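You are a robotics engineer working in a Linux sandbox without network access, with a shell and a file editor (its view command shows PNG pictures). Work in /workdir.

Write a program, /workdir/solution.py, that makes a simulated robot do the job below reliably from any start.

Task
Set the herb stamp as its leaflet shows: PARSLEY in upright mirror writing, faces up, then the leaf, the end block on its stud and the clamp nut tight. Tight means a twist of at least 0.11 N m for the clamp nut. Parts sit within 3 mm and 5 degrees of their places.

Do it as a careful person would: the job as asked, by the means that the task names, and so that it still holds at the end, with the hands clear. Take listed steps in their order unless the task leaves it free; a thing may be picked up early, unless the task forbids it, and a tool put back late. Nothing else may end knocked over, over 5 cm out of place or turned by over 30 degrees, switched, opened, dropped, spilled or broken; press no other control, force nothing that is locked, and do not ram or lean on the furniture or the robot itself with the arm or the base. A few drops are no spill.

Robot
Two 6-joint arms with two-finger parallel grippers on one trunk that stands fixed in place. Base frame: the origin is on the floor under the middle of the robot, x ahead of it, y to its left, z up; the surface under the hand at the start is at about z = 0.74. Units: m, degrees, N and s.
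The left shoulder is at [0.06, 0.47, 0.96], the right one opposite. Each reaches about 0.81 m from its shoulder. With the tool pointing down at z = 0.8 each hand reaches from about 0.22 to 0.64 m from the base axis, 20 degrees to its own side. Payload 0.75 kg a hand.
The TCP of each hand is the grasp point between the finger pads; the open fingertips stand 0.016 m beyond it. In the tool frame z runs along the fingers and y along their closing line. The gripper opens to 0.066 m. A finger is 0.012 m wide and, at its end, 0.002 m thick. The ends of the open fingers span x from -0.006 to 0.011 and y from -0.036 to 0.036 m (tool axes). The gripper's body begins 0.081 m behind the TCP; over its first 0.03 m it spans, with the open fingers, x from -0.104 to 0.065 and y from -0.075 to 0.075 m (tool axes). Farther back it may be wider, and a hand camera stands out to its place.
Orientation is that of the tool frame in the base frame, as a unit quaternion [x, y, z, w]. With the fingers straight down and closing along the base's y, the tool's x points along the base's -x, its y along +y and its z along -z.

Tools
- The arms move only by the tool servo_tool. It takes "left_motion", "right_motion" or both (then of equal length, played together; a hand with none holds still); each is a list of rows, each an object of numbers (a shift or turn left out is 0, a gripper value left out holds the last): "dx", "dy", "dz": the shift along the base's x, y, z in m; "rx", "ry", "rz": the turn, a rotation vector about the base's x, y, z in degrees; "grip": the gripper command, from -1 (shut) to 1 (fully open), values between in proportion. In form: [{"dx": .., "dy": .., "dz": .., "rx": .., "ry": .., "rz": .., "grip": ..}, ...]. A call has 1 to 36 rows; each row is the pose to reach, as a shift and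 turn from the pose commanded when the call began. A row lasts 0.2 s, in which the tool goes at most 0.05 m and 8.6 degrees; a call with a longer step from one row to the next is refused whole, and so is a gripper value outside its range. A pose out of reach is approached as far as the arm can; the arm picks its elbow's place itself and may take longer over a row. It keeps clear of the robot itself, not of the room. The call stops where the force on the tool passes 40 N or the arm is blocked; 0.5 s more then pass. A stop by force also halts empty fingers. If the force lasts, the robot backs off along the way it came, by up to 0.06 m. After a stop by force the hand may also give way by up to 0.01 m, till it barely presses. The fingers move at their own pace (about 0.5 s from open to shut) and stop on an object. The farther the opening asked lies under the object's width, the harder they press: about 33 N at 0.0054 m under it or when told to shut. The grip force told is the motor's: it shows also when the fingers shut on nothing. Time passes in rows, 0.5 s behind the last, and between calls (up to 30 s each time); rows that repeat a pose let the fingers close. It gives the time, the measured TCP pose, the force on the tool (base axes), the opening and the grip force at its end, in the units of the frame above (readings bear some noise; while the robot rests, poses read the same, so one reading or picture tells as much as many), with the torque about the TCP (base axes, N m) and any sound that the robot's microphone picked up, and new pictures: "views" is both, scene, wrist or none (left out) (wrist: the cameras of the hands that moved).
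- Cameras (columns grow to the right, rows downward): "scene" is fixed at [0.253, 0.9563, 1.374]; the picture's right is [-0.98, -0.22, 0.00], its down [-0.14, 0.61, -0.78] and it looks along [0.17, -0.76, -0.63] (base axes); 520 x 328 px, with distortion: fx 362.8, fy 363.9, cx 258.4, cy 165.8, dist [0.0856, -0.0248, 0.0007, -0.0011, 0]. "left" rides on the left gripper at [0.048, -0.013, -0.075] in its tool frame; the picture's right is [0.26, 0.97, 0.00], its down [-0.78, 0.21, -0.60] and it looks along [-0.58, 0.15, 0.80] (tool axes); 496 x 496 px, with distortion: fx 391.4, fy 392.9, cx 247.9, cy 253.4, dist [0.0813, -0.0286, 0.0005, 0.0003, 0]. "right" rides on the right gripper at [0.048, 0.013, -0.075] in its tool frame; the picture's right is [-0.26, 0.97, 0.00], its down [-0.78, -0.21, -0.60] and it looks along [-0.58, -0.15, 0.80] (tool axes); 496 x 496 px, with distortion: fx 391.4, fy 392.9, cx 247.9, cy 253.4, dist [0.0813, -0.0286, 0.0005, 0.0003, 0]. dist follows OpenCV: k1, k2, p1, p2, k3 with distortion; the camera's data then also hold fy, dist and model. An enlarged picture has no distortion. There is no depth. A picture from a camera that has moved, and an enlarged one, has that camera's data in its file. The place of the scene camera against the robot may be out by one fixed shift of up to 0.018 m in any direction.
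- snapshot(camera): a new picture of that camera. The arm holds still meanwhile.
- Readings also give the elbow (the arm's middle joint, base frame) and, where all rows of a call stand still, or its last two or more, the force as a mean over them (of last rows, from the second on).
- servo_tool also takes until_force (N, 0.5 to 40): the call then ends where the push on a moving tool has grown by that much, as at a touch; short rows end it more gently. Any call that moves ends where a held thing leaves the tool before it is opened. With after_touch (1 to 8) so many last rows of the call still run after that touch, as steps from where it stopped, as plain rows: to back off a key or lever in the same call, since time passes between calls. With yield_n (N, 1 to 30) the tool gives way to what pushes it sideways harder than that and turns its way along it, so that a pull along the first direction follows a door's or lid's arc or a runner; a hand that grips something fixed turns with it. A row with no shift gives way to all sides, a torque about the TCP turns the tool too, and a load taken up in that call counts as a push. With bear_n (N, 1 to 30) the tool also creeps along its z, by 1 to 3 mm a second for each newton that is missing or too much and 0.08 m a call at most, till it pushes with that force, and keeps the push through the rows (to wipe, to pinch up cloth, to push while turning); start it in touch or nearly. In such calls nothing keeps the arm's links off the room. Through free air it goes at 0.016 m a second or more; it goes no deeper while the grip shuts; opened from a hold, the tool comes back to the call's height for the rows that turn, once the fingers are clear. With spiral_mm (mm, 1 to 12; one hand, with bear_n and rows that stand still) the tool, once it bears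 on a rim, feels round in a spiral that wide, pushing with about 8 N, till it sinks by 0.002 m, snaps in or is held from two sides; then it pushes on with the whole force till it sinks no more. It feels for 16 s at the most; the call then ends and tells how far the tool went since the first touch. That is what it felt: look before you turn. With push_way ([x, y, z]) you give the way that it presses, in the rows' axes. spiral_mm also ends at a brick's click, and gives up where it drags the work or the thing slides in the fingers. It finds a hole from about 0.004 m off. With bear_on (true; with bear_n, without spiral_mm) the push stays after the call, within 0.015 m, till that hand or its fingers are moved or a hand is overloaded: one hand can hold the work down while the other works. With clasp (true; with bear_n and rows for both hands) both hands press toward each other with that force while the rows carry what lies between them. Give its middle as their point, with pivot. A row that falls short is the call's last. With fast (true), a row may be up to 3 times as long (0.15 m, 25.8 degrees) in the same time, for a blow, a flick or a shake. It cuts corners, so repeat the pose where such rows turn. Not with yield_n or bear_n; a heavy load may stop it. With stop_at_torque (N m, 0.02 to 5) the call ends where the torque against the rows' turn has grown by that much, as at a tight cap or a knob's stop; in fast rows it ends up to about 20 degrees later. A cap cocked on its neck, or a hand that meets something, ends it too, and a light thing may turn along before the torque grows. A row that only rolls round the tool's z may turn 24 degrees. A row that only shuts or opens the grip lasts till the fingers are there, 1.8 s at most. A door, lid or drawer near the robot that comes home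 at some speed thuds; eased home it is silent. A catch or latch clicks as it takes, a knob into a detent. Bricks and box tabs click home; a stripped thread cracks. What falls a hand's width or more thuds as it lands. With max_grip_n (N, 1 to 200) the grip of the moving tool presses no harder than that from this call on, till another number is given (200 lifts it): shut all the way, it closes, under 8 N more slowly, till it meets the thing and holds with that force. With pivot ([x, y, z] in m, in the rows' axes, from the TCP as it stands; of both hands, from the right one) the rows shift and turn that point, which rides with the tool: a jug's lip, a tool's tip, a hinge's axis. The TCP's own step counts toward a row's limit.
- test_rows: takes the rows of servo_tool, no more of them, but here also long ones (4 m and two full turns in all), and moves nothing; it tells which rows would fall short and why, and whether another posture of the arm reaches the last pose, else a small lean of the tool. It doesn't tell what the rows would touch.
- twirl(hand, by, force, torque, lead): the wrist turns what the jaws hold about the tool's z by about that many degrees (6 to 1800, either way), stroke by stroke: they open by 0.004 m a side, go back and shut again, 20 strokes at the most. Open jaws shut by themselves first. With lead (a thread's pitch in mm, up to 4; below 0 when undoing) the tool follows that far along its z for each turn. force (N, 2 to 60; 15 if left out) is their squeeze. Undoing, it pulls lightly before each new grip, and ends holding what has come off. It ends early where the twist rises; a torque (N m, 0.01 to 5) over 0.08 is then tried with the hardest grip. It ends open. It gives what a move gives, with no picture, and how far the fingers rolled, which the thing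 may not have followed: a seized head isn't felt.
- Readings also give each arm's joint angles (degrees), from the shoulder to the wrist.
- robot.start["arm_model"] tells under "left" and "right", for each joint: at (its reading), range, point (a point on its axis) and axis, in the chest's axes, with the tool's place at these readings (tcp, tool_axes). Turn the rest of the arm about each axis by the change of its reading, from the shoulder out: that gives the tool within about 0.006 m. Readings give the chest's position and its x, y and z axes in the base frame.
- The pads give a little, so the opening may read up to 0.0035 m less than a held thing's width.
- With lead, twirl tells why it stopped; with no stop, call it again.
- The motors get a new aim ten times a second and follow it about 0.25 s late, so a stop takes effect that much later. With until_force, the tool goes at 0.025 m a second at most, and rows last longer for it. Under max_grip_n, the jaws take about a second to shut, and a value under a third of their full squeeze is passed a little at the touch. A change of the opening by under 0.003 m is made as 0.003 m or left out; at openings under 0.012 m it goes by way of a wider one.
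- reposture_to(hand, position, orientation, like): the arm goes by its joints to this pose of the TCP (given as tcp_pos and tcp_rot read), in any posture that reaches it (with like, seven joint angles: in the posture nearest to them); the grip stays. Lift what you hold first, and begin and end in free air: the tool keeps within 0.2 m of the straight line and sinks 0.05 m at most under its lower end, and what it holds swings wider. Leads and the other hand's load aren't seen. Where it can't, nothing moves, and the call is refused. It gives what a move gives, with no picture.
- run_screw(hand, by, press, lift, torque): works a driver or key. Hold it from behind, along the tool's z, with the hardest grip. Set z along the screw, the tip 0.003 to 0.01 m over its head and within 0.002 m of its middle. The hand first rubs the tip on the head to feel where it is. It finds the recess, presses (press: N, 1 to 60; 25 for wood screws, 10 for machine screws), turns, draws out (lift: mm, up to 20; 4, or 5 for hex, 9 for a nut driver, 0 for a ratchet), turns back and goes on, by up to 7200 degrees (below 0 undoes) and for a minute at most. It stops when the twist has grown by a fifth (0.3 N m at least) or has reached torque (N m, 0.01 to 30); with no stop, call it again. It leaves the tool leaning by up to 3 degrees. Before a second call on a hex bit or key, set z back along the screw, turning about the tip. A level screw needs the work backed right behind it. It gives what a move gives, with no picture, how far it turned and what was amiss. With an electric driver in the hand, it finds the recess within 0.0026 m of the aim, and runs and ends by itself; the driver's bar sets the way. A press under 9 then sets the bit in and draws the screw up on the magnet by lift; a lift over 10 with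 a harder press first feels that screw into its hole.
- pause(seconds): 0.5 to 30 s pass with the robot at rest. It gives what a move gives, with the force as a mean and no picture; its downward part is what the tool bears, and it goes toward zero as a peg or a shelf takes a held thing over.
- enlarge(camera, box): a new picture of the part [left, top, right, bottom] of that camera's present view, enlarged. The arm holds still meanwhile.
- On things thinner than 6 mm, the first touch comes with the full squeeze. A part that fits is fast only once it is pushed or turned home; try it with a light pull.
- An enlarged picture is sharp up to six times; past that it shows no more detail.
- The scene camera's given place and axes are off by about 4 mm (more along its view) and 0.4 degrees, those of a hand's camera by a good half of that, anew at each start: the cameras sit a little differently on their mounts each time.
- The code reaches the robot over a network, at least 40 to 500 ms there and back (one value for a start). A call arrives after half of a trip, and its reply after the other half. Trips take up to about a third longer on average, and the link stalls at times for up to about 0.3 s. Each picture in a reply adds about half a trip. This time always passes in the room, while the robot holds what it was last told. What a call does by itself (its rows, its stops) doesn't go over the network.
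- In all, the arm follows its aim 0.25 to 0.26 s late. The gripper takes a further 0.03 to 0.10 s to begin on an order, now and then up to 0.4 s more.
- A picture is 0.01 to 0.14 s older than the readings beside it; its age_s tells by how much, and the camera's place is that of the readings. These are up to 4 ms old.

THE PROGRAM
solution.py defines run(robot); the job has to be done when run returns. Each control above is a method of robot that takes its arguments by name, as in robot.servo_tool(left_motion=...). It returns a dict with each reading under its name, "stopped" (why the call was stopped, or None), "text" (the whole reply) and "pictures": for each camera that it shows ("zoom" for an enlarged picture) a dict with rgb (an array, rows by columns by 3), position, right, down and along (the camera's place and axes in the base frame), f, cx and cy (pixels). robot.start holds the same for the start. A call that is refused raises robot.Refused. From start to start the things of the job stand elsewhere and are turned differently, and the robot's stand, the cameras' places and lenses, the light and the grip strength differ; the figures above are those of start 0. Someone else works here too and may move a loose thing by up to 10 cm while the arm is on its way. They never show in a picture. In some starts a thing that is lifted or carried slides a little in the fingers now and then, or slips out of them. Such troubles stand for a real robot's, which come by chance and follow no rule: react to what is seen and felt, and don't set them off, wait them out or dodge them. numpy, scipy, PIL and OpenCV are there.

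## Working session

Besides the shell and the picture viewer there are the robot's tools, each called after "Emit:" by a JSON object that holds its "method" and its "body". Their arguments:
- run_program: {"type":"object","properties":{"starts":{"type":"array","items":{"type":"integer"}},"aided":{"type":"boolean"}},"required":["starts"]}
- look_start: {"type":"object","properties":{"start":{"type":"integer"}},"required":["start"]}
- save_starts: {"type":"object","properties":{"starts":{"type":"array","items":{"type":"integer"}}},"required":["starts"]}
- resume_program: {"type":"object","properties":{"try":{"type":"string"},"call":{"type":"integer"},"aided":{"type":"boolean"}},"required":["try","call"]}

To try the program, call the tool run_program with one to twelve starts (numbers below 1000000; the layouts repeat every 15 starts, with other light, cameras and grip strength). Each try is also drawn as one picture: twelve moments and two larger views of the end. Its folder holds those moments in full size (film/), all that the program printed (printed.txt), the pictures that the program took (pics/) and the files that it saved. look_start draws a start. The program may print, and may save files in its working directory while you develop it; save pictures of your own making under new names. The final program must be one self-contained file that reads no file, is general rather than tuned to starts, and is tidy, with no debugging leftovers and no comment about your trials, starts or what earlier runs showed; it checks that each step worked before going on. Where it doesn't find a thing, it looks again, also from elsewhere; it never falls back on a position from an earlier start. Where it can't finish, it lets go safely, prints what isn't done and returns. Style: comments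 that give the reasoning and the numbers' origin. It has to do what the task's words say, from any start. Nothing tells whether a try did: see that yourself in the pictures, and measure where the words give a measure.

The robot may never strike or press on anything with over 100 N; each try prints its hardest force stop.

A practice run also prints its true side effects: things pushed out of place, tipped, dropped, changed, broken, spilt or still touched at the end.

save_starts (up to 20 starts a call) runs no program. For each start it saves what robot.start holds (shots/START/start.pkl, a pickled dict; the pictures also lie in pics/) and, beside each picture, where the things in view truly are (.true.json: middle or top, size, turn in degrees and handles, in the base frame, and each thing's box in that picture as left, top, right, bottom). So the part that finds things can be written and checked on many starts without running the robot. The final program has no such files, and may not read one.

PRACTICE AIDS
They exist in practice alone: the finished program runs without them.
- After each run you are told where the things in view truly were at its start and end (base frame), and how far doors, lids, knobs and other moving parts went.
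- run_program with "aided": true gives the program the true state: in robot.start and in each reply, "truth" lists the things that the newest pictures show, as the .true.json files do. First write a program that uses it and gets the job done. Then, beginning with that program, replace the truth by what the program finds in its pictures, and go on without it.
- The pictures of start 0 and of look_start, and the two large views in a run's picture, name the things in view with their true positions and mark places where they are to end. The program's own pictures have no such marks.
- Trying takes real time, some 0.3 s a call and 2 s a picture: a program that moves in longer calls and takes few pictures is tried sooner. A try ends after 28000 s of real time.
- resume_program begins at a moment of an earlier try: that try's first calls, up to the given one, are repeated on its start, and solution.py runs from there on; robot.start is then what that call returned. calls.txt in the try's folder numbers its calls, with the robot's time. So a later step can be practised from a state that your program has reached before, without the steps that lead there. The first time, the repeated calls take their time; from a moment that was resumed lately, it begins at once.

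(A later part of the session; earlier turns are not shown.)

```bash
cd /workdir && cat src/90_job*
```

```text
# ---------------------------------------------------------------------------------------------
# Looking about, and handling things
# ---------------------------------------------------------------------------------------------

class Worker:
    def __init__(self, robot):
        self.hands = [Hand(robot, side) for side in ("left", "right")]
        self.bench, self.calibration = Bench(), Calibration(self.hands)
        self.planner = Planner(self.bench, self.hands)

    def park(self, hand):
        """Takes the hand out of the other's way and out of its sight."""
        place = tool((260, np.sign(hand.shoulder[1]) * 600, HIGH), 0)
        if np.linalg.norm(hand.pose[:3, 3] - place[:3, 3]) > 40:
            hand.travel(place)

    def travel(self, hand, target, opening=None):
        for other in self.hands:
            if other is not hand:
                self.park(other)
        hand.travel(target, opening)

    def look_over(self, near, radius, height, hands=None):
        """Pictures that together show the table within radius of that point."""
        shots = []
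        for hand, pose in self.planner.lookouts(near, radius, height, hands or self.hands):
            self.travel(hand, pose, FULL_OPENING)
            shots.append((hand, hand.shoot()))
        return shots

    def calibrate(self, shots):
        for hand, shot in shots:
            view = hand.develop(shot)
            for fit in self.bench.standing(view):
                self.calibration.add(view, fit, self.bench.blocks[fit.shape.name])
        if shots and self.calibration.sightings:
            self.calibration.solve()

    def more_landmarks(self, hand):
        """A hand that has seen too few blocks to know its tilt also looks at the nearest ones."""
        places = sorted(self.calibration.places.values(), key=lambda place: flat_distance(place, hand.shoulder))
        if not places or np.diag(hand.offset_doubt)[3:5].max() < 0.9 ** 2:
            return []
        return self.look_over(np.mean(places[:4], axis=0), 190, HIGH, [hand])

    def survey(self, height):
        """Finds everything on the table. The first time, it also calibrates cameras and arms."""
        bench, shots = self.bench, self.look_over(MIDDLE, WHOLE, height)
        if bench.floor is None:
            for hand in self.hands:
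                hand.calibrate_camera([shot for taker, shot in shots if taker is hand])
            self.calibrate(shots)
            for hand in self.hands:
                self.calibrate(self.more_landmarks(hand))
        views = [hand.develop(shot) for hand, shot in shots]
        for name in bench.in_pockets:
            bench.find(bench.blocks[name], views, MIDDLE, WHOLE, (False,))
        loose = [thing for thing in (bench.holder, *bench.parts) if not thing.in_place]
        # All that stands is found first, so that none of it is taken for something fallen.
        for fallen in (False, True):
            # Fallen blocks look alike, so one that was seen lying keeps its name while it lies there.
            loose = [thing for thing in loose if not (fallen and thing.pose is not None and not thing.upright
                                                      and bench.find(thing, views, thing.middle, 30, (True,)))]
            loose = [thing for thing in loose if not bench.find(thing, views, MIDDLE, WHOLE, (fallen,))]
            for thing in loose:
                thing.lost = True
        bench.floor = Floor(views, bench.known())

    def seek(self, thing):
        """Looks for a thing round where it was, and then all over the table."""
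        print("Looking for the", thing.name)
        if thing.pose is not None:
            for radius, height in ((130, HIGH - 25), (200, HIGH)):
                views = [hand.develop(shot) for hand, shot in self.look_over(thing.middle, radius, height)]
                if self.bench.find(thing, views, thing.middle, radius):
                    return
        for height in (HIGH - 25, HIGH + 15):
            self.survey(height)
            if not thing.lost:
                return
        raise Defeat(f"the {thing.name} is nowhere to be seen")

    def watch(self, hand, thing, radius, view=None):
        """Looks at the thing from where the hand is."""
        screens = [(hand.held.shape, hand.pose @ hand.hold)] if hand.held else []
        if not self.bench.follow(view or hand.look(), thing, radius, screens):
            thing.lost = True
            raise Trouble(f"the {thing.name} is not where it was")

    def watch_again(self, hand, thing, radius, view=None):
        """The same, for a move that was planned on the thing's being within radius of its place."""
        before = thing.pose
        self.watch(hand, thing, radius, view)
        if np.linalg.norm(apply(before, thing.corners) - thing.box(), axis=1).max() > 2 * radius:
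            raise Trouble(f"the {thing.name} lies otherwise than it seemed to")

    def take(self, thing, grasp):
        hand = grasp.hand
        self.planner.failed.append(grasp.pose(thing))
        self.travel(hand, backed(grasp.pose(thing), HOVER), grasp.opening)
        self.watch_again(hand, thing, 12)
        hand.go(backed(grasp.pose(thing), 30), grasp.pose(thing), pace=12)
        self.watch_again(hand, thing, 5)
        hand.close_in(grasp.pose(thing), (6 if thing.shape is HOLDER else 1.6, 2.5, 2.0))
        hand.shut()
        give = grasp.width - hand.opening
        if not -3.0 < give < 3.8:
            raise Trouble(f"the fingers missed the {thing.name}")
        if isinstance(thing.shape, Block):
            hand.give = give
        # Across its flutes, the clamp nut is up to 0.9 mm narrower; a thumb nut is 2 mm wider than it.
        if thing.shape is NUT and give < hand.give - 0.7:
            self.bench.note_thumb_nut(thing.pose)
            thing.lost = True
            raise Trouble("that was a thumb nut")
        self.planner.failed.pop()
        # The fingers have turned the thing square and pushed it into the middle.
        place = apply(inverse(hand.pose), thing.pose[:3, 3]) * (1, 0, 1) + grasp.hold[:3, 3] * EY
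        hand.held, hand.hold, hand.grasp = thing, frame(grasp.hold[:3, :3], place), grasp

    def look_at_held(self, hand):
        """Measures how the thing sits in the fingers, where it may have slid by some millimetres.
        If the picture doesn't tell, the last measure stands."""
        thing, view = hand.held, hand.look()
        if hand.empty:
            raise Trouble(f"the {thing.name} has slipped out")
        axes = np.kron(np.eye(2), hand.pose[:3, :3])
        slack = axes @ np.diag(np.square([4, 0.7, 4, 0.7, 5, 0.7])) @ axes.T
        fit = track(view, thing.model, hand.pose @ hand.hold, slack, 8)
        if fit.borne_out:
            hand.hold = inverse(hand.pose) @ fit.pose
        return view

    def let_go(self, hand):
        """The arm is first aimed at where it is, so that it doesn't spring on as the fingers open."""
        hand.move(hand.pose)
        thing, hand.held = hand.held, None
        thing.pose = settled(thing.shape, hand.pose @ hand.hold)
        hand.back_off(hand.grasp.opening)

    def put_down(self, hand, place):
        thing, planned = hand.held, place @ inverse(hand.hold)
        self.travel(hand, hand.raised(planned))
        self.look_at_held(hand)
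        place = standing_at(thing.shape, planned @ hand.hold, middle_of(thing.shape, place)[:2])
        # The arm's height is known to within 8 mm. The lowest thing that can be in the way is 12 mm high.
        hand.go(shift(z=-3) @ place @ inverse(hand.hold), pace=10)
        if (hand.pose @ hand.hold)[2, 3] - place[2, 3] > 10:
            self.planner.taken.append(place[:2, 3])
            raise Trouble(f"something lies where the {thing.name} was to go")
        self.let_go(hand)
        if thing.model is BARE_BLOCK:
            # Only now can its glyph be read, and that from above.
            thing.lost = True
        else:
            self.watch(hand, thing, 8)


# ---------------------------------------------------------------------------------------------
# The job
# ---------------------------------------------------------------------------------------------

class Job(Worker):
    # The nut's strokes use the last joint's range, but for 10 degrees at each end.
    stroke_end = JOINT_HIGH[5] - 10
    # The twist aimed at, about half of what makes the fingers slip, and the least that will do:
    # the task's 0.11 N m and the reading's noise.
    full_twist, least_twist = 0.22, 0.15

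    def __init__(self, robot):
        super().__init__(robot)
        self.setter, self.checked = None, False

    def awkward(self, hand):
        return awkwardness(hand, self.bench.holder.pose[:2, 3], heading(self.bench.holder.pose[:3, 0]))

    def choose_setter(self):
        """The hand that does the setting is the one for which the least has to be moved."""
        def toil(hand):
            drag = self.planner.dragging(hand)[0] if self.awkward(hand) > 0 else 0
            return 0.4 * drag + 100 * sum(beyond_reach(hand, part.middle[:2]) > 25 for part in self.bench.parts)
        self.setter = min(self.hands, key=toil)

    def ferry(self, thing, keep_off=()):
        """Brings a part to a free spot, upright and turned so that the setter can take it."""
        grasp, end = self.planner.ferrying(thing, self.setter, keep_off)
        if grasp is None:
            raise Defeat(f"the {thing.name} is out of reach")
        self.take(thing, grasp)
        self.put_down(grasp.hand, end @ grasp.hold)

    def bring_holder(self):
        """The holder is too heavy to lift at arm's length, so it is drawn over the table."""
        holder, (_, grasp, path, in_the_way) = self.bench.holder, self.planner.dragging(self.setter)
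        if grasp is None:
            raise Defeat("the holder is out of reach")
        for part in in_the_way:
            self.ferry(part, [apply(pose, (x, 0, 0))[:2] for pose in path for x in range(-100, 101, 20)])
        self.take(holder, grasp)
        hand, rise = grasp.hand, shift(z=holder.pose[2, 3] - path[0][2, 3] + 0.5)
        self.checked = False
        hand.go(*[rise @ pose @ inverse(hand.hold) for pose in path[2::2]], pace=10)
        self.let_go(hand)
        self.watch(hand, holder, 12)

    def inspect(self):
        """Looks over the stamp. A part that isn't seen in its place is looked at from elsewhere."""
        hand, bench, views = self.setter, self.bench, []
        # The nut on its stud hides the end block, and keeps it where it was seen before.
        doubtful = [part for part in bench.parts if part.in_place
                    and not (part is bench.end_block and bench.on_stud(bench.nut))]
        for x, radius in ((-55, 12), (-100, 5), (20, 5)):
            lookout = bench.holder.pose @ tool((x, 0, 105), 0)
            if hand.spare(lookout) > 1.5:
                self.travel(hand, lookout, FULL_OPENING)
                views.append(hand.look())
                self.watch(hand, bench.holder, radius, views[-1])
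                doubtful = [part for part in doubtful if not bench.sits(views[-1], part)]
                if not doubtful:
                    break
        self.checked = True
        for part in doubtful:
            part.lost = not any(bench.follow(view, part, 8) for view in views)
        if doubtful:
            # Whatever was set after it has to come out again.
            for part in bench.parts[bench.parts.index(doubtful[0]):]:
                part.in_place = False
            raise Trouble(f"the {doubtful[0].name} is not in its place")

    # --- Putting parts in. Poses are the held part's, in the holder's axes. ---

    def hold_at(self, *places, **options):
        hand = self.setter
        hand.go(*[self.bench.holder.pose @ place @ inverse(hand.hold) for place in places], **options)
        return self.held_at()

    def held_at(self):
        return (inverse(self.bench.holder.pose) @ self.setter.pose @ self.setter.hold)[:3, 3]

    def line_up(self, place, tolerance):
        """Carries the held part over the holder and lowers it to that pose. Part and holder are
        measured in the same picture, so the arm's errors drop out."""
        hand, holder = self.setter, self.bench.holder
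        self.travel(hand, hand.raised(holder.pose @ place @ inverse(hand.hold)))
        self.watch_again(hand, holder, 8, self.look_at_held(hand))
        if angle_between(hand.hold[:3, 2], -EZ) > 14:
            raise Trouble(f"the {hand.held.name} has turned in the fingers")
        self.hold_at(place, pace=12)
        self.watch_again(hand, holder, 3, self.look_at_held(hand))
        hand.close_in(holder.pose @ place @ inverse(hand.hold), tolerance)

    def set_block(self, block):
        """The channel leaves 0.4 mm a side, less than the arm is sure of. So the block goes in
        aslant: its low edge first, then sideways against the wall, then upright. That is done
        7 mm short of its place; it is then slid up against the row."""
        def place(x, y, z, roll=0):
            return block.seat @ frame(turn(EX * roll), (x, y, z))

        depth = HOLDER.rim - HOLDER.floor
        self.line_up(place(-7, 1.8, depth + 4, 9), (2.5, 1.2, 2.0))
        for sweep in (2.0, 4.0):
            self.hold_at(place(-7, 1.8, depth + 2, 9), place(-7, 1.8, depth - 1.8, 9), pace=3, touching=True)
            self.hold_at(place(-7, -sweep, depth - 2.5, 9), place(-7, -sweep, 3, 4), place(-7, 0, 0.5),
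                         pace=2, touching=True)
            self.look_at_held(self.setter)
            if self.held_at()[2] < HOLDER.floor + depth / 2:
                break
        else:
            raise Trouble(f"the {block.name} stays on the rim")
        # Across its own line the arm pushes with only 0.35 N per mm, and a wall's rub holds the
        # block back. So it is wagged, and aimed ever farther till it has closed up the row.
        short = np.inf
        for beyond in (3, 6, 10, 15):
            wag = [place(beyond, y, 2) for y in (1, -1, 0)]
            before, short = short, block.seat[0, 3] - self.hold_at(*wag, pace=2, touching=True)[0]
            if short < -0.3 or before - 0.3 < short < 1:
                return

    def set_on_stud(self, part):
        """The hole leaves under a millimetre. If the part lands on the stud's top, it is rubbed
        round on it in growing circles, pressed by the arm's springiness, till it sinks."""
        entry = shift(*part.seat[:2, 3], HOLDER.stud_top)
        self.line_up(shift(z=3) @ entry, (0.8, 0.8, 2.0))
        pressed = shift(z=-4.5) @ entry
        for radius in (0, 1.0, 1.6, 2.4, 3.2):
            circle = [shift(*turn(EZ * angle) @ (radius, 0, 0)) @ pressed for angle in range(0, 361, 45) if radius]
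            miss = self.hold_at(*circle, pressed, pace=0.9 if radius else 2, touching=True) - entry[:3, 3]
            # The nut sinks 3 mm before its thread begins.
            if miss[2] < -1.8:
                return
            pressed = shift(*np.clip(-miss[:2], -2.5, 2.5)) @ pressed
        raise Trouble(f"the {part.name} doesn't go on the stud")

    def set_end_block(self, part):
        """It is let down till the fingertips meet the rim; the stud guides it the rest of the way."""
        self.set_on_stud(part)
        for twists in ((0,), (2, -2, 0), (4, -4, 0)):
            places = [shift(z=2.5) @ part.seat @ frame(turn(EZ * twist)) for twist in twists]
            if self.hold_at(*places, pace=3, touching=True)[2] < HOLDER.rim - 1:
                return
        # The row may be too long, so its last block is set and pushed up once more.
        self.bench.blocks["leaf"].in_place = False
        raise Trouble("the end block stays on the rim")

    def set_part(self, part, grasp):
        hand = self.setter
        self.take(part, grasp)
        self.checked = False
        if part.shape is NUT:
            # It is round, so it can go on with the camera looking along the holder.
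            hand.hold[:3, :3] = DOWN
            self.set_on_stud(part)
            part.pose, hand.held = shift(*apply(hand.pose, hand.hold[:3, 3])), None
            self.tighten()
            return
        (self.set_end_block if part.shape is END_BLOCK else self.set_block)(part)
        self.let_go(hand)
        part.in_place = True

    # --- The nut ---

    def grip_nut(self):
        """Takes the nut on its stud in line with the last joint, the fingertips 5 mm over the end block."""
        hand, nut = self.setter, self.bench.nut
        self.watch(hand, nut, 5)
        if not self.bench.on_stud(nut):
            raise Trouble("the clamp nut is off its stud")
        height = (self.bench.holder.pose @ nut.seat)[2, 3] + 5 + TIP_NEAR[2]
        target = tool((*nut.pose[:2, 3], height), yaw_of(hand.pose)) @ shift(x=-1)
        hand.close_in(target, (1.3, 2.0, 1.8))
        hand.shut()
        if hand.opening < 2 * NUT.radius - 5:
            raise Trouble("the fingers missed the clamp nut")

    def tighten(self):
        """Runs the nut down, which takes 6.4 turns. The fingers open only a little between the
        strokes, so that they pass the leaf."""
        hand, nut, opening, idle = self.setter, self.bench.nut, 2 * NUT.radius + 12, []
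        for _ in range(16):
            # A stroke brings it down by 1.1 mm, and its height is seen to about 2 mm. Near its seat
            # the stop is set finer, as a weak grip slips round the flutes at 0.15 N m.
            near_seat = (inverse(self.bench.holder.pose @ nut.seat) @ nut.pose)[2, 3] < 3.5
            if not hand.roll(self.stroke_end, sink=2.0, stop_at_torque=0.1 if near_seat else 0.15):
                idle.append(hand.twist)
            elif not near_seat:
                # It binds before it is down, so it is undone by that stroke.
                hand.roll(-self.stroke_end, sink=-2.0)
            elif self.twist_home(np.median(idle or [0.06])):
                hand.back_off(opening)
                nut.in_place = True
                return
            hand.grip(opening)
            hand.roll(-self.stroke_end, sink=-2.0)
            self.grip_nut()
        raise Trouble("the clamp nut doesn't come tight")

    def twist_home(self, idle):
        """After a stop the wrist turns back a little, so the last twist is made in small steps and
        measured. idle is the reading that the joint's own friction gives."""
        hand, twists = self.setter, [0.0]
        for _ in range(24):
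            roll = hand.backward(hand.command)[5] + 1.5
            if roll > JOINT_HIGH[5] or hand.roll(roll) or hand.empty:
                return False
            twists.append(hand.twist - idle)
            # Two readings are averaged, as one may be off by 0.04 N m.
            most = np.convolve(twists, (0.5, 0.5), "valid").max()
            if most > self.full_twist or twists[-1] > self.full_twist + 0.08:
                break
        print(f"The clamp nut took a twist of {most:.2f} N m")
        return most > self.least_twist

    def tighten_again(self):
        hand = self.setter
        self.travel(hand, backed(tool(self.bench.nut.middle, heading(self.bench.holder.pose[:3, 0])), HOVER),
                    2 * NUT.radius + 12)
        self.watch(hand, self.bench.nut, 8)
        hand.go(tool(self.bench.nut.middle + 14 * EZ, yaw_of(hand.pose)), pace=12)
        self.checked = False
        self.grip_nut()
        self.tighten()

    # --- The whole ---

    def step(self):
        """Does the next thing that is to be done, and tells whether there was any."""
        bench = self.bench
        lost = next((thing for thing in (bench.holder, *bench.parts) if thing.lost), None)
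        part = next((part for part in bench.parts if not part.in_place), None)
        if lost:
            self.seek(lost)
        elif self.setter is None:
            self.choose_setter()
        elif self.awkward(self.setter) > (10 if part is bench.parts[0] else 30):
            self.bring_holder()
        elif not self.checked:
            self.inspect()
        elif part is None:
            return False
        elif bench.on_stud(bench.nut):
            if part is not bench.nut:
                raise Defeat(f"the nut is on, but the {part.name} is not in its place")
            self.tighten_again()
        elif stray := bench.stray(part):
            self.ferry(stray)
        elif (grasp := self.planner.setting_grasp(part, self.setter)) and grasp.cost < 150:
            self.set_part(part, grasp)
        else:
            self.ferry(part)
        return True

    def recover(self):
        """Empties the hands and takes them up from the table."""
        for hand in self.hands:
            thing = hand.held
            if thing and hand.empty:
                thing.pose, thing.lost, hand.held = hand.pose @ hand.hold, True, None
                self.checked = False
            elif thing is self.bench.holder:
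                self.let_go(hand)
                thing.lost = True
            elif thing:
                end = self.planner.ferrying(thing, self.setter, held=hand.grasp)[1]
                self.put_down(hand, thing.pose if end is None else end @ hand.grasp.hold)
            if apply(hand.pose, TIP_FAR)[2] < CARRY - 15:
                hand.back_off(min(max(hand.opening, 24) + 14, FULL_OPENING))

    def work(self):
        """Without mishaps the job takes about 35 steps."""
        troubles = 0
        for _ in range(100):
            try:
                if troubles:
                    self.recover()
                if self.bench.floor is None:
                    self.survey(HIGH)
                elif not self.step():
                    return
                troubles = 0
            except Trouble as trouble:
                print("Trouble:", trouble)
                troubles += 1
                if troubles > 7 or sum(hand.bumps for hand in self.hands) > 4:
                    raise Defeat(str(trouble)) from trouble
        raise Defeat("too much went wrong")

    def withdraw(self):
        for _ in range(3):
            try:
                self.recover()
                for hand in self.hands:
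                    self.park(hand)
                return
            except Trouble as trouble:
                print("Trouble:", trouble)


def run(robot):
    job = Job(robot)
    try:
        job.work()
        print("The stamp is set and the clamp nut is tight.")
    except Defeat as defeat:
        print(f"Not done, as {defeat}. Still to be set:",
              ", ".join(part.name for part in job.bench.parts if not part.in_place))
    job.withdraw()
```

```bash
cd /workdir && cat src/70_bench* src/80_plan*
```

```text
# ---------------------------------------------------------------------------------------------
# What lies where on the table
# ---------------------------------------------------------------------------------------------

class Thing:
    """A thing and where it was last seen. level is the height that it stands on, and its doubt."""

    def __init__(self, shape, level=(TABLE, 0.5)):
        self.shape, self.name, self.level, self.pose = shape, shape.name, level, None
        self.corners, self.seat = corners(shape.low, shape.high), None
        # A fallen block's glyph can't be read, so it is followed as a bare block.
        self.model, self.lost, self.in_place = shape, True, False

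    def seen_at(self, fit):
        self.model, self.lost = fit.shape, False
        self.pose = shift(*fit.pose[:3, 3]) if isinstance(fit.shape, Nut) else settled(fit.shape, fit.pose)

    @property
    def upright(self):
        return self.pose[2, 2] > 0.9

    @property
    def middle(self):
        return middle_of(self.shape, self.pose)

    def box(self, margin=0.0):
        return apply(self.pose, corners(self.shape.low - margin, self.shape.high + margin))


class Floor:
    """Where the table is bare but for the known things: it is grey and has no sharp edges."""
    grid = Grid((200, -620), (880, 740), 0.5)

    def __init__(self, views, things):
        votes, voters = 0, 1e-6
        for view in views:
            hidden = np.zeros(self.grid.xy.shape[:2], np.float32)
            for thing in things:
                if view.shows(thing.box()).any():
                    paint(hidden, self.grid.cells(view.on_level(view.project(thing.box(7)), TABLE)), 1)
            light = view.map("light")
            marked = np.abs(blur(light, 1.0) - blur(light, 3.0)) > 0.035
            marked |= np.abs(view.map("r-g")) + np.abs(view.map("g-b")) > 0.3
            marked = cv2.dilate((marked * cv2.erode(view.clear, disc(8))).astype(np.float32), disc(4))
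            bare = (self.grid.lay(view, marked, TABLE) < 0.2) | (hidden > 0)
            weight = cv2.erode(shown_on(view, self.grid, TABLE), disc(4)) * (1 - 0.99 * hidden)
            votes, voters = votes + weight * bare, voters + weight
        # Smooth patches within a thing's outline are cut off from the table by that outline.
        bare = cv2.morphologyEx((votes / voters > 0.4).astype(np.uint8), cv2.MORPH_OPEN, disc(3))
        self.bare = np.zeros_like(bare)
        self.bare[tuple(max(blobs(bare), key=len).T[::-1])] = 1
        # Specks are streaks in the table's surface, or shadows.
        for pixels in blobs(1 - self.bare):
            if len(pixels) < 450 * self.grid.scale ** 2:
                self.bare[tuple(pixels.T[::-1])] = 1

    def heights(self, things):
        """How high each cell is built over. The board is the highest of the unnamed low things."""
        heights = (1 - self.bare.astype(np.float32)) * 14
        for thing in sorted(things, key=lambda thing: thing.box()[:, 2].max()):
            paint(heights, self.grid.cells(thing.box()), thing.box()[:, 2].max() - TABLE)
        return heights

    def room(self, things):
        """How far each cell is from anything on the table."""
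        free = (self.heights(things) == 0).astype(np.uint8)
        return cv2.distanceTransform(free, cv2.DIST_L2, 5) / self.grid.scale


def settled(shape, pose):
    """The pose, set level about its middle if the thing rests on a face, as it mostly does."""
    axis = np.argmax(np.abs(pose[2, :3]))
    tilt = swing(pose[:3, axis] * np.sign(pose[2, axis]), EZ)
    if np.linalg.norm(tilt) > 10:
        return pose
    middle = middle_of(shape, pose)
    return frame(turn(tilt), middle) @ shift(*-middle) @ pose


def colour_merit(view, shape, pose):
    """Whether the shape covers the right stuff. A fallen block must also have no glyph on top,
    and stand out from what it lies on, as the letter board's pockets are of its size and colour."""
    box = apply(pose, corners(shape.low + 3, shape.high - 3))
    shares = np.array(list(itertools.product((0.05, 1), repeat=4)))
    top = view.project(shares @ box[np.argsort(box[:, 2])[4:]] / shares.sum(1, keepdims=True) + 3 * EZ)
    stuff = view.map(shape.stuff)
    merit = ramp(sample(stuff, np.vstack([top, view.project(box)])).mean(), 0.15, 0.4)
    if shape is not BARE_BLOCK:
        return merit
    ring = view.project(apply(pose, corners(shape.low - 4, shape.high + 4)))
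    ring = cv2.convexHull(ring.astype(np.float32))[:, 0]
    lighter = np.median(sample(view.map("light"), top)) - np.median(sample(view.map("light"), ring))
    stands_out = max(ramp(sample(stuff, ring).mean(), 0.8, 0.5), ramp(lighter, 0.1, 0.3))
    return merit * stands_out * ramp(sample(view.map("red"), top).mean(), 0.2, 0.08)


def with_face_at_red_end(view, pose):
    """Of a lying block's two ends, the face is at the one that shows red, else at the hidden one."""
    def redness(pose):
        relief = Grid((-6, -8), (6, 8), 1.0).points(Block.body + Block.relief - 0.5).reshape(-1, 3)
        hidden = behind_box(relief, apply(inverse(pose), view.eye), Block.low, (*Block.high[:2], Block.body))
        return (sample(view.map("red"), view.project(apply(pose, relief[~hidden]))) - 0.1).sum()

    up = pose[2, :3]
    return max(pose, pose @ shift(z=Block.body / 2) @ frame(turn(180 * up)) @ shift(z=-Block.body / 2), key=redness)


def right_way_round(view, fit, screens=(), margin=0.0):
    """The holder, the end block, the leaf and the S look much the same when turned end for end.
    The fit is turned so if the evidence for that is greater by the margin."""
    if fit.shape.name not in ("holder", "end block", "leaf", "S"):
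        return fit
    other = fit_shape(close_up(view, fit.shape, fit.pose), fit.shape, fit.pose @ frame(turn(180 * EZ)),
                      (2, 2, 2, 1, 1, 2), reach=3.0, screens=screens)
    gain = sum(other.evidence[k] - fit.evidence[k] for k in (GLYPH, HOLE, STUD))
    if isinstance(fit.shape, Block):
        gain += 5 * (face_likeness(view, fit.shape, other.pose) - face_likeness(view, fit.shape, fit.pose))
    return other if gain > margin else fit


class Bench:
    """The things of the job, the look-alikes near them, and how to tell each in a view."""
    # The blocks on the letter board stand in pockets, about 8 mm above the table.
    in_pockets = ("T", "F", "V", "B")
    good_merit = 0.68

    def __init__(self):
        self.reader = FaceReader()
        self.blocks = {name: Thing(block, (TABLE + 8, 4.0) if name in self.in_pockets else (TABLE, 0.5))
                       for name, block in BLOCKS.items()}
        self.holder, self.end_block, self.nut = Thing(HOLDER), Thing(END_BLOCK), Thing(NUT)
        self.parts = [self.blocks[name] for name in (*"PARSLEY", "leaf")] + [self.end_block, self.nut]
        self.thumb_nuts, self.floor = [], None
        # Where each part belongs, in the holder's axes. The blocks close up from the far end.
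        for k, block in enumerate(self.parts[:8]):
            block.seat = shift(HOLDER.channel_x1 - (2 * k + 1) * Block.high[0], 0, HOLDER.floor)
        self.end_block.seat = shift(HOLDER.stud_x - END_BLOCK.hole_x, 0, HOLDER.floor)
        self.nut.seat = shift(HOLDER.stud_x, 0, HOLDER.floor + END_BLOCK.high[2])

    def known(self, *but):
        things = [*self.blocks.values(), self.holder, self.end_block, self.nut, *self.thumb_nuts]
        return [thing for thing in things if thing.pose is not None and thing not in but]

    def standing(self, view):
        if view.blocks is None:
            view.blocks = [fit for fit in self.reader.standing_blocks(view) if fit.merit > 0.88]
        return view.blocks

    def sightings(self, view, thing, near, radius, fallen):
        """Fits of what may be the thing within radius of near, each with a merit from 0 to 1."""
        shape, ups = thing.shape, [EZ]
        taken = [other.middle for other in self.thumb_nuts]
        if isinstance(shape, Block) and not fallen:
            return [fit for fit in self.standing(view) if fit.shape is shape]
        if shape is HOLDER and self.parts[0].in_place:
            return self.filled_holders(view)
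        if isinstance(shape, Block):
            taken += [middle_of(fit.shape, fit.pose) for fit in self.standing(view)]
            taken += [other.middle for other in self.known(thing, self.holder) if not other.lost]
            shape, ups = BARE_BLOCK, [EX, EY, -EZ]
        elif fallen:
            ups = [EY] if shape is END_BLOCK else []
        found = [self.examine(view, shape, pose) for up in ups
                 for pose in search(view, shape, resting(shape, up), near, radius, 5, taken)]
        return [fit for fit in found if fit.merit > self.good_merit]

    def filled_holders(self, view):
        """A holder with blocks in it no longer looks like one, but they tell where it is."""
        found = []
        for fit in self.standing(view):
            block = self.blocks[fit.shape.name]
            if block.in_place:
                pose = settled(HOLDER, fit.pose @ inverse(block.seat))
                found.append(track(view, HOLDER, pose, (6, 6, 3, 1, 1, 4), 8, self.screens(self.holder, pose)))
                found[-1].merit = found[-1].support * ramp(found[-1].seen, 0.1, 0.3)
        return found

    def examine(self, view, shape, pose):
        """Fits a shape that the search has proposed, and judges it."""
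        patch, far = close_up(view, shape, pose), np.linalg.norm(pose[:3, 3] - view.eye)
        slack = (0.1 * far,) * 3 + (2, 2, 10)
        fit = fit_shape(patch, shape, pose, slack, reach=5.0 + 2.0 * (far < 200))
        if fit.support > 0.4:
            fit = right_way_round(view, fit)
        # A thing of another size comes out at a wrong height, by a share of its distance.
        fit.raised = (middle_of(shape, fit.pose) - middle_of(shape, pose))[2] / far
        fit.merit = (fit.support * colour_merit(patch, shape, fit.pose) * ramp(fit.seen, 0.3, 0.55)
                     * ramp(fit.raised, 0.25, 0.12) * ramp(fit.raised, -0.09, -0.05))
        if shape is BARE_BLOCK and abs(pose[2, 2]) < 0.5:
            fit.pose = with_face_at_red_end(patch, fit.pose)
        elif shape is BARE_BLOCK:
            # A block seldom comes to stand on its glyph, and a lying one looks much like that.
            fit.merit *= 0.88
        return fit

    def find(self, thing, views, near, radius, postures=(False, True)):
        """Sets the thing's pose from the best sighting in the views, and tells if there was one."""
        for fallen in postures:
            groups = []
            for view in views:
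                for fit in self.sightings(view, thing, near, radius, fallen):
                    fit.view = view
                    group = next((g for g in groups if flat_distance(g[0].pose[:3, 3], fit.pose[:3, 3]) < 28), None)
                    groups.append([fit]) if group is None else group.append(fit)
            groups = [(self.weigh(thing, group), group) for group in groups]
            weight, group = max(groups, key=lambda pair: pair[0], default=(0, None))
            if weight > self.good_merit:
                self.note(thing, max(group, key=lambda fit: fit.merit * (1 + fit.seen)))
                return True
        return False

    def weigh(self, thing, group):
        weight = max(fit.merit for fit in group) + 0.03 * (len({fit.view for fit in group}) - 1)
        if thing is self.nut:
            # The thumb nuts are wider and taller, so they seem 3 to 9 % nearer than they are.
            weight -= 0.2 * ramp(np.median([fit.raised for fit in group]), 0.02, 0.08)
        return weight

    def note(self, thing, fit):
        thing.seen_at(fit)
        for part in self.parts:
            if part.in_place:
                part.pose = self.holder.pose @ part.seat

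    def screens(self, thing, holder_pose=None):
        """The parts in the holder, which may hide some of it and of each other."""
        if thing is not self.holder and not thing.in_place:
            return []
        pose = self.holder.pose if holder_pose is None else holder_pose
        return [(part.shape, pose @ part.seat) for part in self.parts if part.in_place and part is not thing]

    def follow(self, view, thing, radius, screens=()):
        """Brings the pose of a thing up to date that is expected within radius of where it was."""
        screens = [*screens, *self.screens(thing)]
        fit = track(view, thing.model, thing.pose, (radius, radius, radius / 2, 1, 1, radius / 2), radius, screens)
        if fit.support > 0.5 and not (thing is self.holder and self.parts[0].in_place):
            fit = right_way_round(view, fit, screens, 0.15)
        if thing.model is BARE_BLOCK:
            # From close by, it may turn out to rest on another side than it seemed to.
            others = self.sightings(view, thing, thing.middle, radius + 8, True)
            fit = max([other for other in others if other.merit > fit.support + 0.1],
                      key=lambda other: other.merit, default=fit)
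        if fit.borne_out:
            self.note(thing, fit)
            return True
        return self.find(thing, [view], thing.middle, 120)

    def sits(self, view, part):
        """Whether the view shows the part in its place. The channel itself keeps a part's turn
        within 4 degrees, and the nut can be off only by its height. Along the row the picture
        may be 2.5 mm out, but the end block fits only if the gaps add up to under 3 mm."""
        seat = self.holder.pose @ part.seat
        slack = (0.5, 0.5, 3, 0.5, 0.5, 0.5) if part is self.nut else (3, 3, 0.3, 0.5, 0.5, 3)
        fit = track(view, part.shape, seat, slack, 4, self.screens(part))
        error = inverse(seat) @ fit.pose
        x, y, z = error[:3, 3]
        # In the row, little of a block's outline shows, but its glyph does.
        there = face_likeness(view, part.shape, fit.pose) > 0.7 if isinstance(part.shape, Block) else fit.borne_out
        return there and -4.5 < x < 2.5 and max(abs(y), z) < 2.3 and abs(heading(error[:3, 0])) < 6

    def on_stud(self, nut):
        place = apply(inverse(self.holder.pose), nut.pose[:3, 3])
        return flat_distance(place, nut.seat[:3, 3]) < 8 and HOLDER.rim < place[2] < HOLDER.stud_top + 1

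    def stray(self, due):
        """A part, other than the one that is due, that lies in the holder or so close to it that
        the fingers would meet it. Those that were set last come out first."""
        for part in self.parts[::-1]:
            spots = apply(inverse(self.holder.pose), np.vstack([part.box(), part.middle]))
            if part is not due and not part.in_place and (np.abs(spots[:, :2]) < HOLDER.high[:2] + 8).all(1).any():
                return part
        return None

    def note_thumb_nut(self, pose):
        self.thumb_nuts.append(Thing(THUMB_NUT))
        self.thumb_nuts[-1].seen_at(Fit(THUMB_NUT, shift(*pose[:2, 3], TABLE)))


# ---------------------------------------------------------------------------------------------
< truncated lines 282-311 >
...How far the points lie outside the ring in which the hand works well."""
    out = np.linalg.norm(xy - hand.shoulder[:2], axis=-1)
    return (np.maximum(out - FAR + margin, 0) + np.maximum(NEAR + margin - out, 0)
            + np.maximum(FRONT + margin - xy[..., 0], 0))


def awkwardness(hand, xy, yaw, margin=0.0):
    """How far a holder that lies so is from where the hand can fill it."""
    along = np.stack([np.cos(np.radians(yaw)), np.sin(np.radians(yaw))], -1)
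    total = 0
    for x in (HOLDER.stud_x, 0, HOLDER.channel_x1):
        out = xy + x * along - hand.shoulder[:2]
        roll = np.abs(wrap(yaw - np.degrees(np.arctan2(out[..., 1], out[..., 0]))))
        total = np.maximum(total, beyond_reach(hand, xy + x * along, margin)
                           + 3 * np.maximum(roll - JOINT_HIGH[5] + 12 + margin / 2, 0))
    return total


class Grasp:
    """A way to take a thing. The closing line is level, and skew to the faces by some degrees,
    by which the thing turns as the fingers shut. It may be shifted along the thing, or fall
    short of its middle."""

    def __init__(self, hand, thing, face, skew, lean, along, short):
        yaw, self.width = face
        self.hand, self.skew, self.lean, self.along = hand, skew, lean, along
        self.opening = min(self.width + 18 + 0.3 * abs(skew), FULL_OPENING)
        heights = thing.box()[:, 2]
        # A tall thing is taken by its upper 18 mm, a low one as deep as the table allows.
        depth = heights.min() + max(np.ptp(heights) - 18, 5.0 if thing.shape is END_BLOCK else 2.5)
        poses = []
        for T in (leaning((0, 0, 0), yaw + skew, lean), leaning((0, 0, 0), yaw, lean)):
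            T[:2, 3] = (thing.middle + along * thing.pose[:3, 0] - apply(T, PAD + short * EZ))[:2]
            T[2, 3] = depth - apply(T, [TIP_FAR, TIP_NEAR])[:, 2].min()
            poses.append(T)
        self.approach, self.hold = inverse(thing.pose) @ poses[0], inverse(poses[1]) @ thing.pose
        self.cost = 1.5 * abs(lean) + 3.0 * abs(skew) + 15 * short

    def pose(self, thing):
        return thing.pose @ self.approach


class Planner:
    def __init__(self, bench, hands):
        self.bench, self.hands = bench, hands
        # Spots that seemed free and were not, and the tool's poses in grasps that failed.
        self.taken, self.failed = [], []

    @staticmethod
    def lookouts(near, radius, height, hands):
        """A few hands and poses at that height, whose views cover the table round a point."""
        cells = Grid((260, -480), (800, 660), 0.05).points(TABLE + 15).reshape(-1, 3)
        cells = cells[np.linalg.norm((cells - near)[:, :2], axis=1) < radius]
        cells = cells[np.min([np.linalg.norm((cells - hand.shoulder)[:, :2], axis=1) for hand in hands], 0) < 745]
        choices, covers = [], []
        for hand in hands:
            clear = cv2.erode(hand.clear_of_fingers(FULL_OPENING), disc(25), borderValue=0)
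            for bearing, out, roll, lean in itertools.product(range(-90, 91, 10), range(240, 600, 50),
                                                              range(-50, 51, 25), (-20, -5, 10)):
                T = leaning(hand.shoulder * (1, 1, 0) + turn(EZ * bearing) @ (out, 0, height), bearing + roll, lean)
                if 240 < T[0, 3] < 600 and flat_distance(T[:3, 3], near) < radius + 250 and hand.spare(T) > 3:
                    view = View(None, hand.f, hand.centre, T @ hand.mount, clear)
                    far = np.linalg.norm(cells - view.eye, axis=1)
                    choices.append((hand, T))
                    covers.append(view.shows(cells) & (far < 430) & (view.eye[2] - cells[:, 2] > 0.7 * far))
        covers, chosen = np.array(covers), []
        while choices and covers.sum(1).max() >= 8:
            best = covers.sum(1).argmax()
            chosen.append(choices[best])
            covers = covers & ~covers[best]
        # The right hand goes first, and each works from the middle toward its own side.
        return sorted(chosen, key=lambda pair: (pair[0].shoulder[1], pair[1][1, 3] * pair[0].shoulder[1]))

    def obstacles(self, *but):
        """How high the table is built over: with a margin of 2 mm, and with one of 12 mm."""
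        heights = self.bench.floor.heights(self.bench.known(*but))
        return [cv2.dilate((heights > 0) * (TABLE + heights + above), disc(cells))
                for cells, above in ((1, 3), (6, 9))]

    def strain(self, hand, poses, opening, heights):
        """The cost of tight joints and of a gripper close to things; infinite if impossible."""
        spare = hand.spare(poses[0])
        if spare < 1.5 or (spare := min(hand.spare(T) for T in poses)) < 1.5:
            return np.inf
        body, fingers = (np.vstack([apply(T, part) for T in poses]) for part in (
            np.vstack([BODY, CAMERA + hand.mount[1, 3] * EY]), np.vstack(on_both_fingers(FINGER, opening))))
        if body[:, 2].min() < TABLE + 8 or min(backed(T, 120)[0, 3] for T in poses) < STAND:
            return np.inf
        # The camera guides the fingers, but the body goes blind, so it needs the wider margin.
        grazed, hit, near = (np.maximum(sample(built, Floor.grid.cells(points)) - points[:, 2], 0) for points, built in
                             ((fingers, heights[0]), (body, heights[0]), (body, heights[1])))
        failures = sum(np.linalg.norm(T[:3, 3] - poses[0][:3, 3]) < 15 and
                       angle_between(T[:3, :3] @ (1, 0, 1), poses[0][:3, :3] @ (1, 0, 1)) < 12 for T in self.failed)
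        return (8 * max(12 - spare, 0) + 40 * max(6 - spare, 0) + 15 * grazed.max() + 0.3 * grazed.sum()
                + 100 * hit.max() + 15 * near.max() + 100 * failures)

    def grasps(self, thing, hands, faces, skews=(0,), leans=(0,), alongs=(0,), shorts=(0,)):
        """The possible grasps, cheapest first. faces are pairs of the camera's yaw and the width."""
        heights, found = self.obstacles(thing), []
        hands = [hand for hand in hands if flat_distance(hand.shoulder, thing.middle) < 770 + max(alongs)]
        for hand, *choices in itertools.product(hands, faces, skews, leans, alongs, shorts):
            grasp = Grasp(hand, thing, *choices)
            T = grasp.pose(thing)
            grasp.cost += self.strain(hand, [T, backed(T, 20), backed(T, 50), shift(z=LIFT) @ T],
                                      grasp.opening, heights)
            found.append(grasp)
        return sorted((grasp for grasp in found if grasp.cost < np.inf), key=lambda grasp: grasp.cost)

    @staticmethod
    def faces(thing, axes):
        """The yaws at which the fingers close along one of these axes of the thing."""
        if thing.shape is NUT:
            return [(yaw, 2 * NUT.radius) for yaw in range(0, 360, 15)]
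        size = thing.shape.high - thing.shape.low
        return [(heading(thing.pose[:3, k]) + side, size[k]) for k in axes for side in (-90, 90)
                if abs(thing.pose[2, k]) < 0.5]

    def setting_grasp(self, thing, hand):
        """The grasp in which a part can be set: straight down, the camera toward the P's end."""
        if not thing.upright:
            return None
        faces = self.faces(thing, [1])[:None if thing.shape is NUT else 1]
        return next(iter(self.grasps(thing, [hand], faces)), None)

    def spots(self, thing, setter, keep_off):
        """Places on the table where the thing may be put down for the setter, and their costs."""
        cells = Floor.grid.xy[::8, ::8].reshape(-1, 2)
        room = self.bench.floor.room(self.bench.known(thing))[::8, ::8].ravel()
        for point in (*keep_off, *self.taken):
            room = np.minimum(room, np.linalg.norm(cells - point, axis=1) - HOLDER.half_width)
        room = room - np.linalg.norm((thing.shape.high - thing.shape.low)[:2]) / 2
        # The table is known to be there only between the things that lie on it.
        span = [other.middle[1] for other in self.bench.known()]
        good = (room > 10) & (cells[:, 0] > FRONT) & (cells[:, 1] > min(span) - 60) & (cells[:, 1] < max(span) - 20)
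        cost = (6 * beyond_reach(setter, cells, 15) + 4 * np.maximum(35 - room, 0)
                + 0.3 * np.linalg.norm(cells - thing.middle[:2], axis=1))
        return cells[good], cost[good]

    @staticmethod
    def rightings(thing, grasp):
        """Turns about the closing line that stand the thing up, and their costs. The last few
        degrees can be left out: a block tips over only from 31 degrees on."""
        if thing.upright:
            return [(0, 0)]
        up = grasp.hold[:3, 2]
        level = turn(EY * -grasp.lean) @ up
        if abs(level[2]) > 0.7:
            needed = (-90, 90)
        else:
            needed = (heading((-level[2], -level[0])),)
        return [(angle - np.sign(angle) * short, 4 * short) for angle in needed for short in (0, 6, 12)]

    def ferrying(self, thing, setter, keep_off=(), held=None):
        """The grasp and the tool's last pose that best bring a thing upright to the setter, or
        else lay it so that it can be stood up next. held is a grasp that it is in already."""
        faces, leans = self.faces(thing, (0, 1)), range(-45, 56, 5)
        skews = (0,) if thing.shape is NUT else (0, -9, 9, -18, 18)
        grasps = [held] if held else (
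            self.grasps(thing, self.hands, faces, skews, leans)
            or self.grasps(thing, self.hands, faces, range(-30, 31, 5), (45, 48, 51, 54, 57), shorts=(0, 3, 6)))
        spots = self.spots(thing, setter, keep_off)
        for turns in (self.rightings, lambda *_: [(0, 0)]):
            ways = [(grasp.cost + extra + 30 * (grasp.hand is not setter), grasp, grasp.lean + angle)
                    for grasp in grasps for angle, extra in turns(thing, grasp) if -46 < grasp.lean + angle < 58]
            best = (np.inf, None, None)
            for way in sorted(ways, key=lambda way: way[0])[:24]:
                best = self.placing(thing, setter, *way, *spots, best)
            if best[1]:
                break
        return best[1:]

    def placing(self, thing, setter, base, grasp, lean, cells, costs, best):
        """Improves on the best (cost, grasp, last pose) by putting the thing down at that lean."""
        hand, heights = grasp.hand, self.obstacles(thing)
        start = shift(z=LIFT) @ grasp.pose(thing)
        within = np.linalg.norm(cells - hand.shoulder[:2], axis=1) < 590 + HAND * np.sin(np.radians(abs(lean)))
        # All of the best spots are tried, and ever fewer of the worse ones.
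        order = np.flatnonzero(within)[np.argsort(costs[within])]
        ranks = np.unique(np.geomspace(1, len(order) + 1, 90, endpoint=False).astype(int))[:len(order)]
        for k, yaw in itertools.product(order[ranks - 1], range(0, 360, 20)):
            cost = base + costs[k] + 0.1 * abs(wrap(yaw - yaw_of(start)))
            if cost >= best[0]:
                continue
            end = standing_at(thing.shape, leaning((0, 0, 0), yaw, lean) @ grasp.hold, cells[k])
            T, bearing = end @ inverse(grasp.hold), setter.bearing(cells[k])
            if end[2, 2] < 0.7:
                # A lying block is easiest to stand up when its face is toward the shoulder.
                cost += abs(wrap(heading(-end[:3, 2]) - bearing))
            elif thing.shape is not NUT:
                cost += 200 * (abs(wrap(heading(end[:3, 0]) - bearing)) > 140)
            cost += self.strain(hand, [T, backed(T, 25), backed(T, HOVER), shift(z=LIFT) @ T], grasp.opening, heights)
            if cost < best[0] and hand.passable(start, shift(z=LIFT) @ T):
                best = (cost, grasp, T)
        return best

    def dragging(self, setter):
        """The best grasp and path to bring the holder toward where the setter can fill it, and
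        the parts that lie in the way."""
        holder = self.bench.holder
        xy, yaw = holder.pose[:2, 3], heading(holder.pose[:3, 0])
        steps = np.arange(-320, 321, 16.0)
        moves = np.array(list(itertools.product(steps, steps, range(-60, 61, 12))))
        # A move has to bring the holder all the way, or else a good deal closer.
        left = awkwardness(setter, xy + moves[:, :2], yaw + moves[:, 2], 15)
        cost = np.linalg.norm(moves * (1, 1, 1.5), axis=1) + 10 * left + 200 * (left > 10)
        cost[left > max(awkwardness(setter, xy, yaw) - 30, 10)] = np.inf
        moves, cost = moves[np.argsort(cost)[:4000]], np.sort(cost)[:4000]
        # Points along the holder's middle line, for each move and each stage of it.
        stages = np.r_[xy, yaw] + moves[:, None] * np.linspace(0, 1, 13)[:, None]
        along = np.stack([np.cos(np.radians(stages[..., 2])), np.sin(np.radians(stages[..., 2]))], -1)
        swept = stages[:, :, None, :2] + np.linspace(-90, 90, 10)[:, None] * along[:, :, None]
        loose = [part for part in self.bench.parts if part.pose is not None and not part.in_place]
        room = self.bench.floor.room(self.bench.known(holder, *self.bench.parts))
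        lack = np.maximum(HOLDER.half_width + 8 - sample(room, Floor.grid.cells(swept)), 0)
        cost = cost + 60 * (lack.max((1, 2)) - lack[0, 0].max()) + 10 * lack[:, -1].max(1)
        blocking = []
        for part in loose:
            gaps = np.linalg.norm(swept[..., None, :] - np.vstack([part.box()[::2, :2], part.middle[:2]]), axis=-1).min((2, 3))
            blocking.append(gaps.min(1) < np.minimum(HOLDER.half_width + 10, gaps[:, 0] - 1))
            cost = cost + 160 * blocking[-1]
        grasps = self.grasps(holder, self.hands, self.faces(holder, [1]), (0,), range(-20, 51, 10),
                             (-55, -25, 0, 30, 60, 88))
        heights, best = self.obstacles(holder, *self.bench.parts), (np.inf, None, None, None)
        for k in np.argsort(cost)[:1500]:
            path = [frame(turn(EZ * stage[2]), (*stage[:2], holder.pose[2, 3])) for stage in stages[k]]
            sideways = abs(unit(moves[k, :2]) @ holder.pose[:2, 1]) + abs(moves[k, 2]) / 60
            for grasp in grasps[:40]:
                # Taken far from its middle and pulled sideways, the holder prises the fingers open.
                total = cost[k] + grasp.cost + (0.2 + 1.5 * sideways) * abs(grasp.along)
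                if total < best[0] and grasp.hand.spare(path[-1] @ inverse(grasp.hold)) > 1.5:
                    tools = [pose @ inverse(grasp.hold) for pose in path[::3]]
                    total += self.strain(grasp.hand, tools + [backed(tools[-1], 55)], grasp.width, heights)
                    if total < best[0] and grasp.hand.passable(*tools):
                        best = (total, grasp, path, [part for part, blocks in zip(loose, blocking) if blocks[k]])
        return best


def standing_at(shape, pose, xy, level=TABLE):
    """The pose, shifted so that the shape's middle is over xy and its lowest corner at that level."""
    low = apply(pose, corners(shape.low, shape.high))[:, 2].min()
    return shift(*(xy - middle_of(shape, pose)[:2]), level - low) @ pose
```

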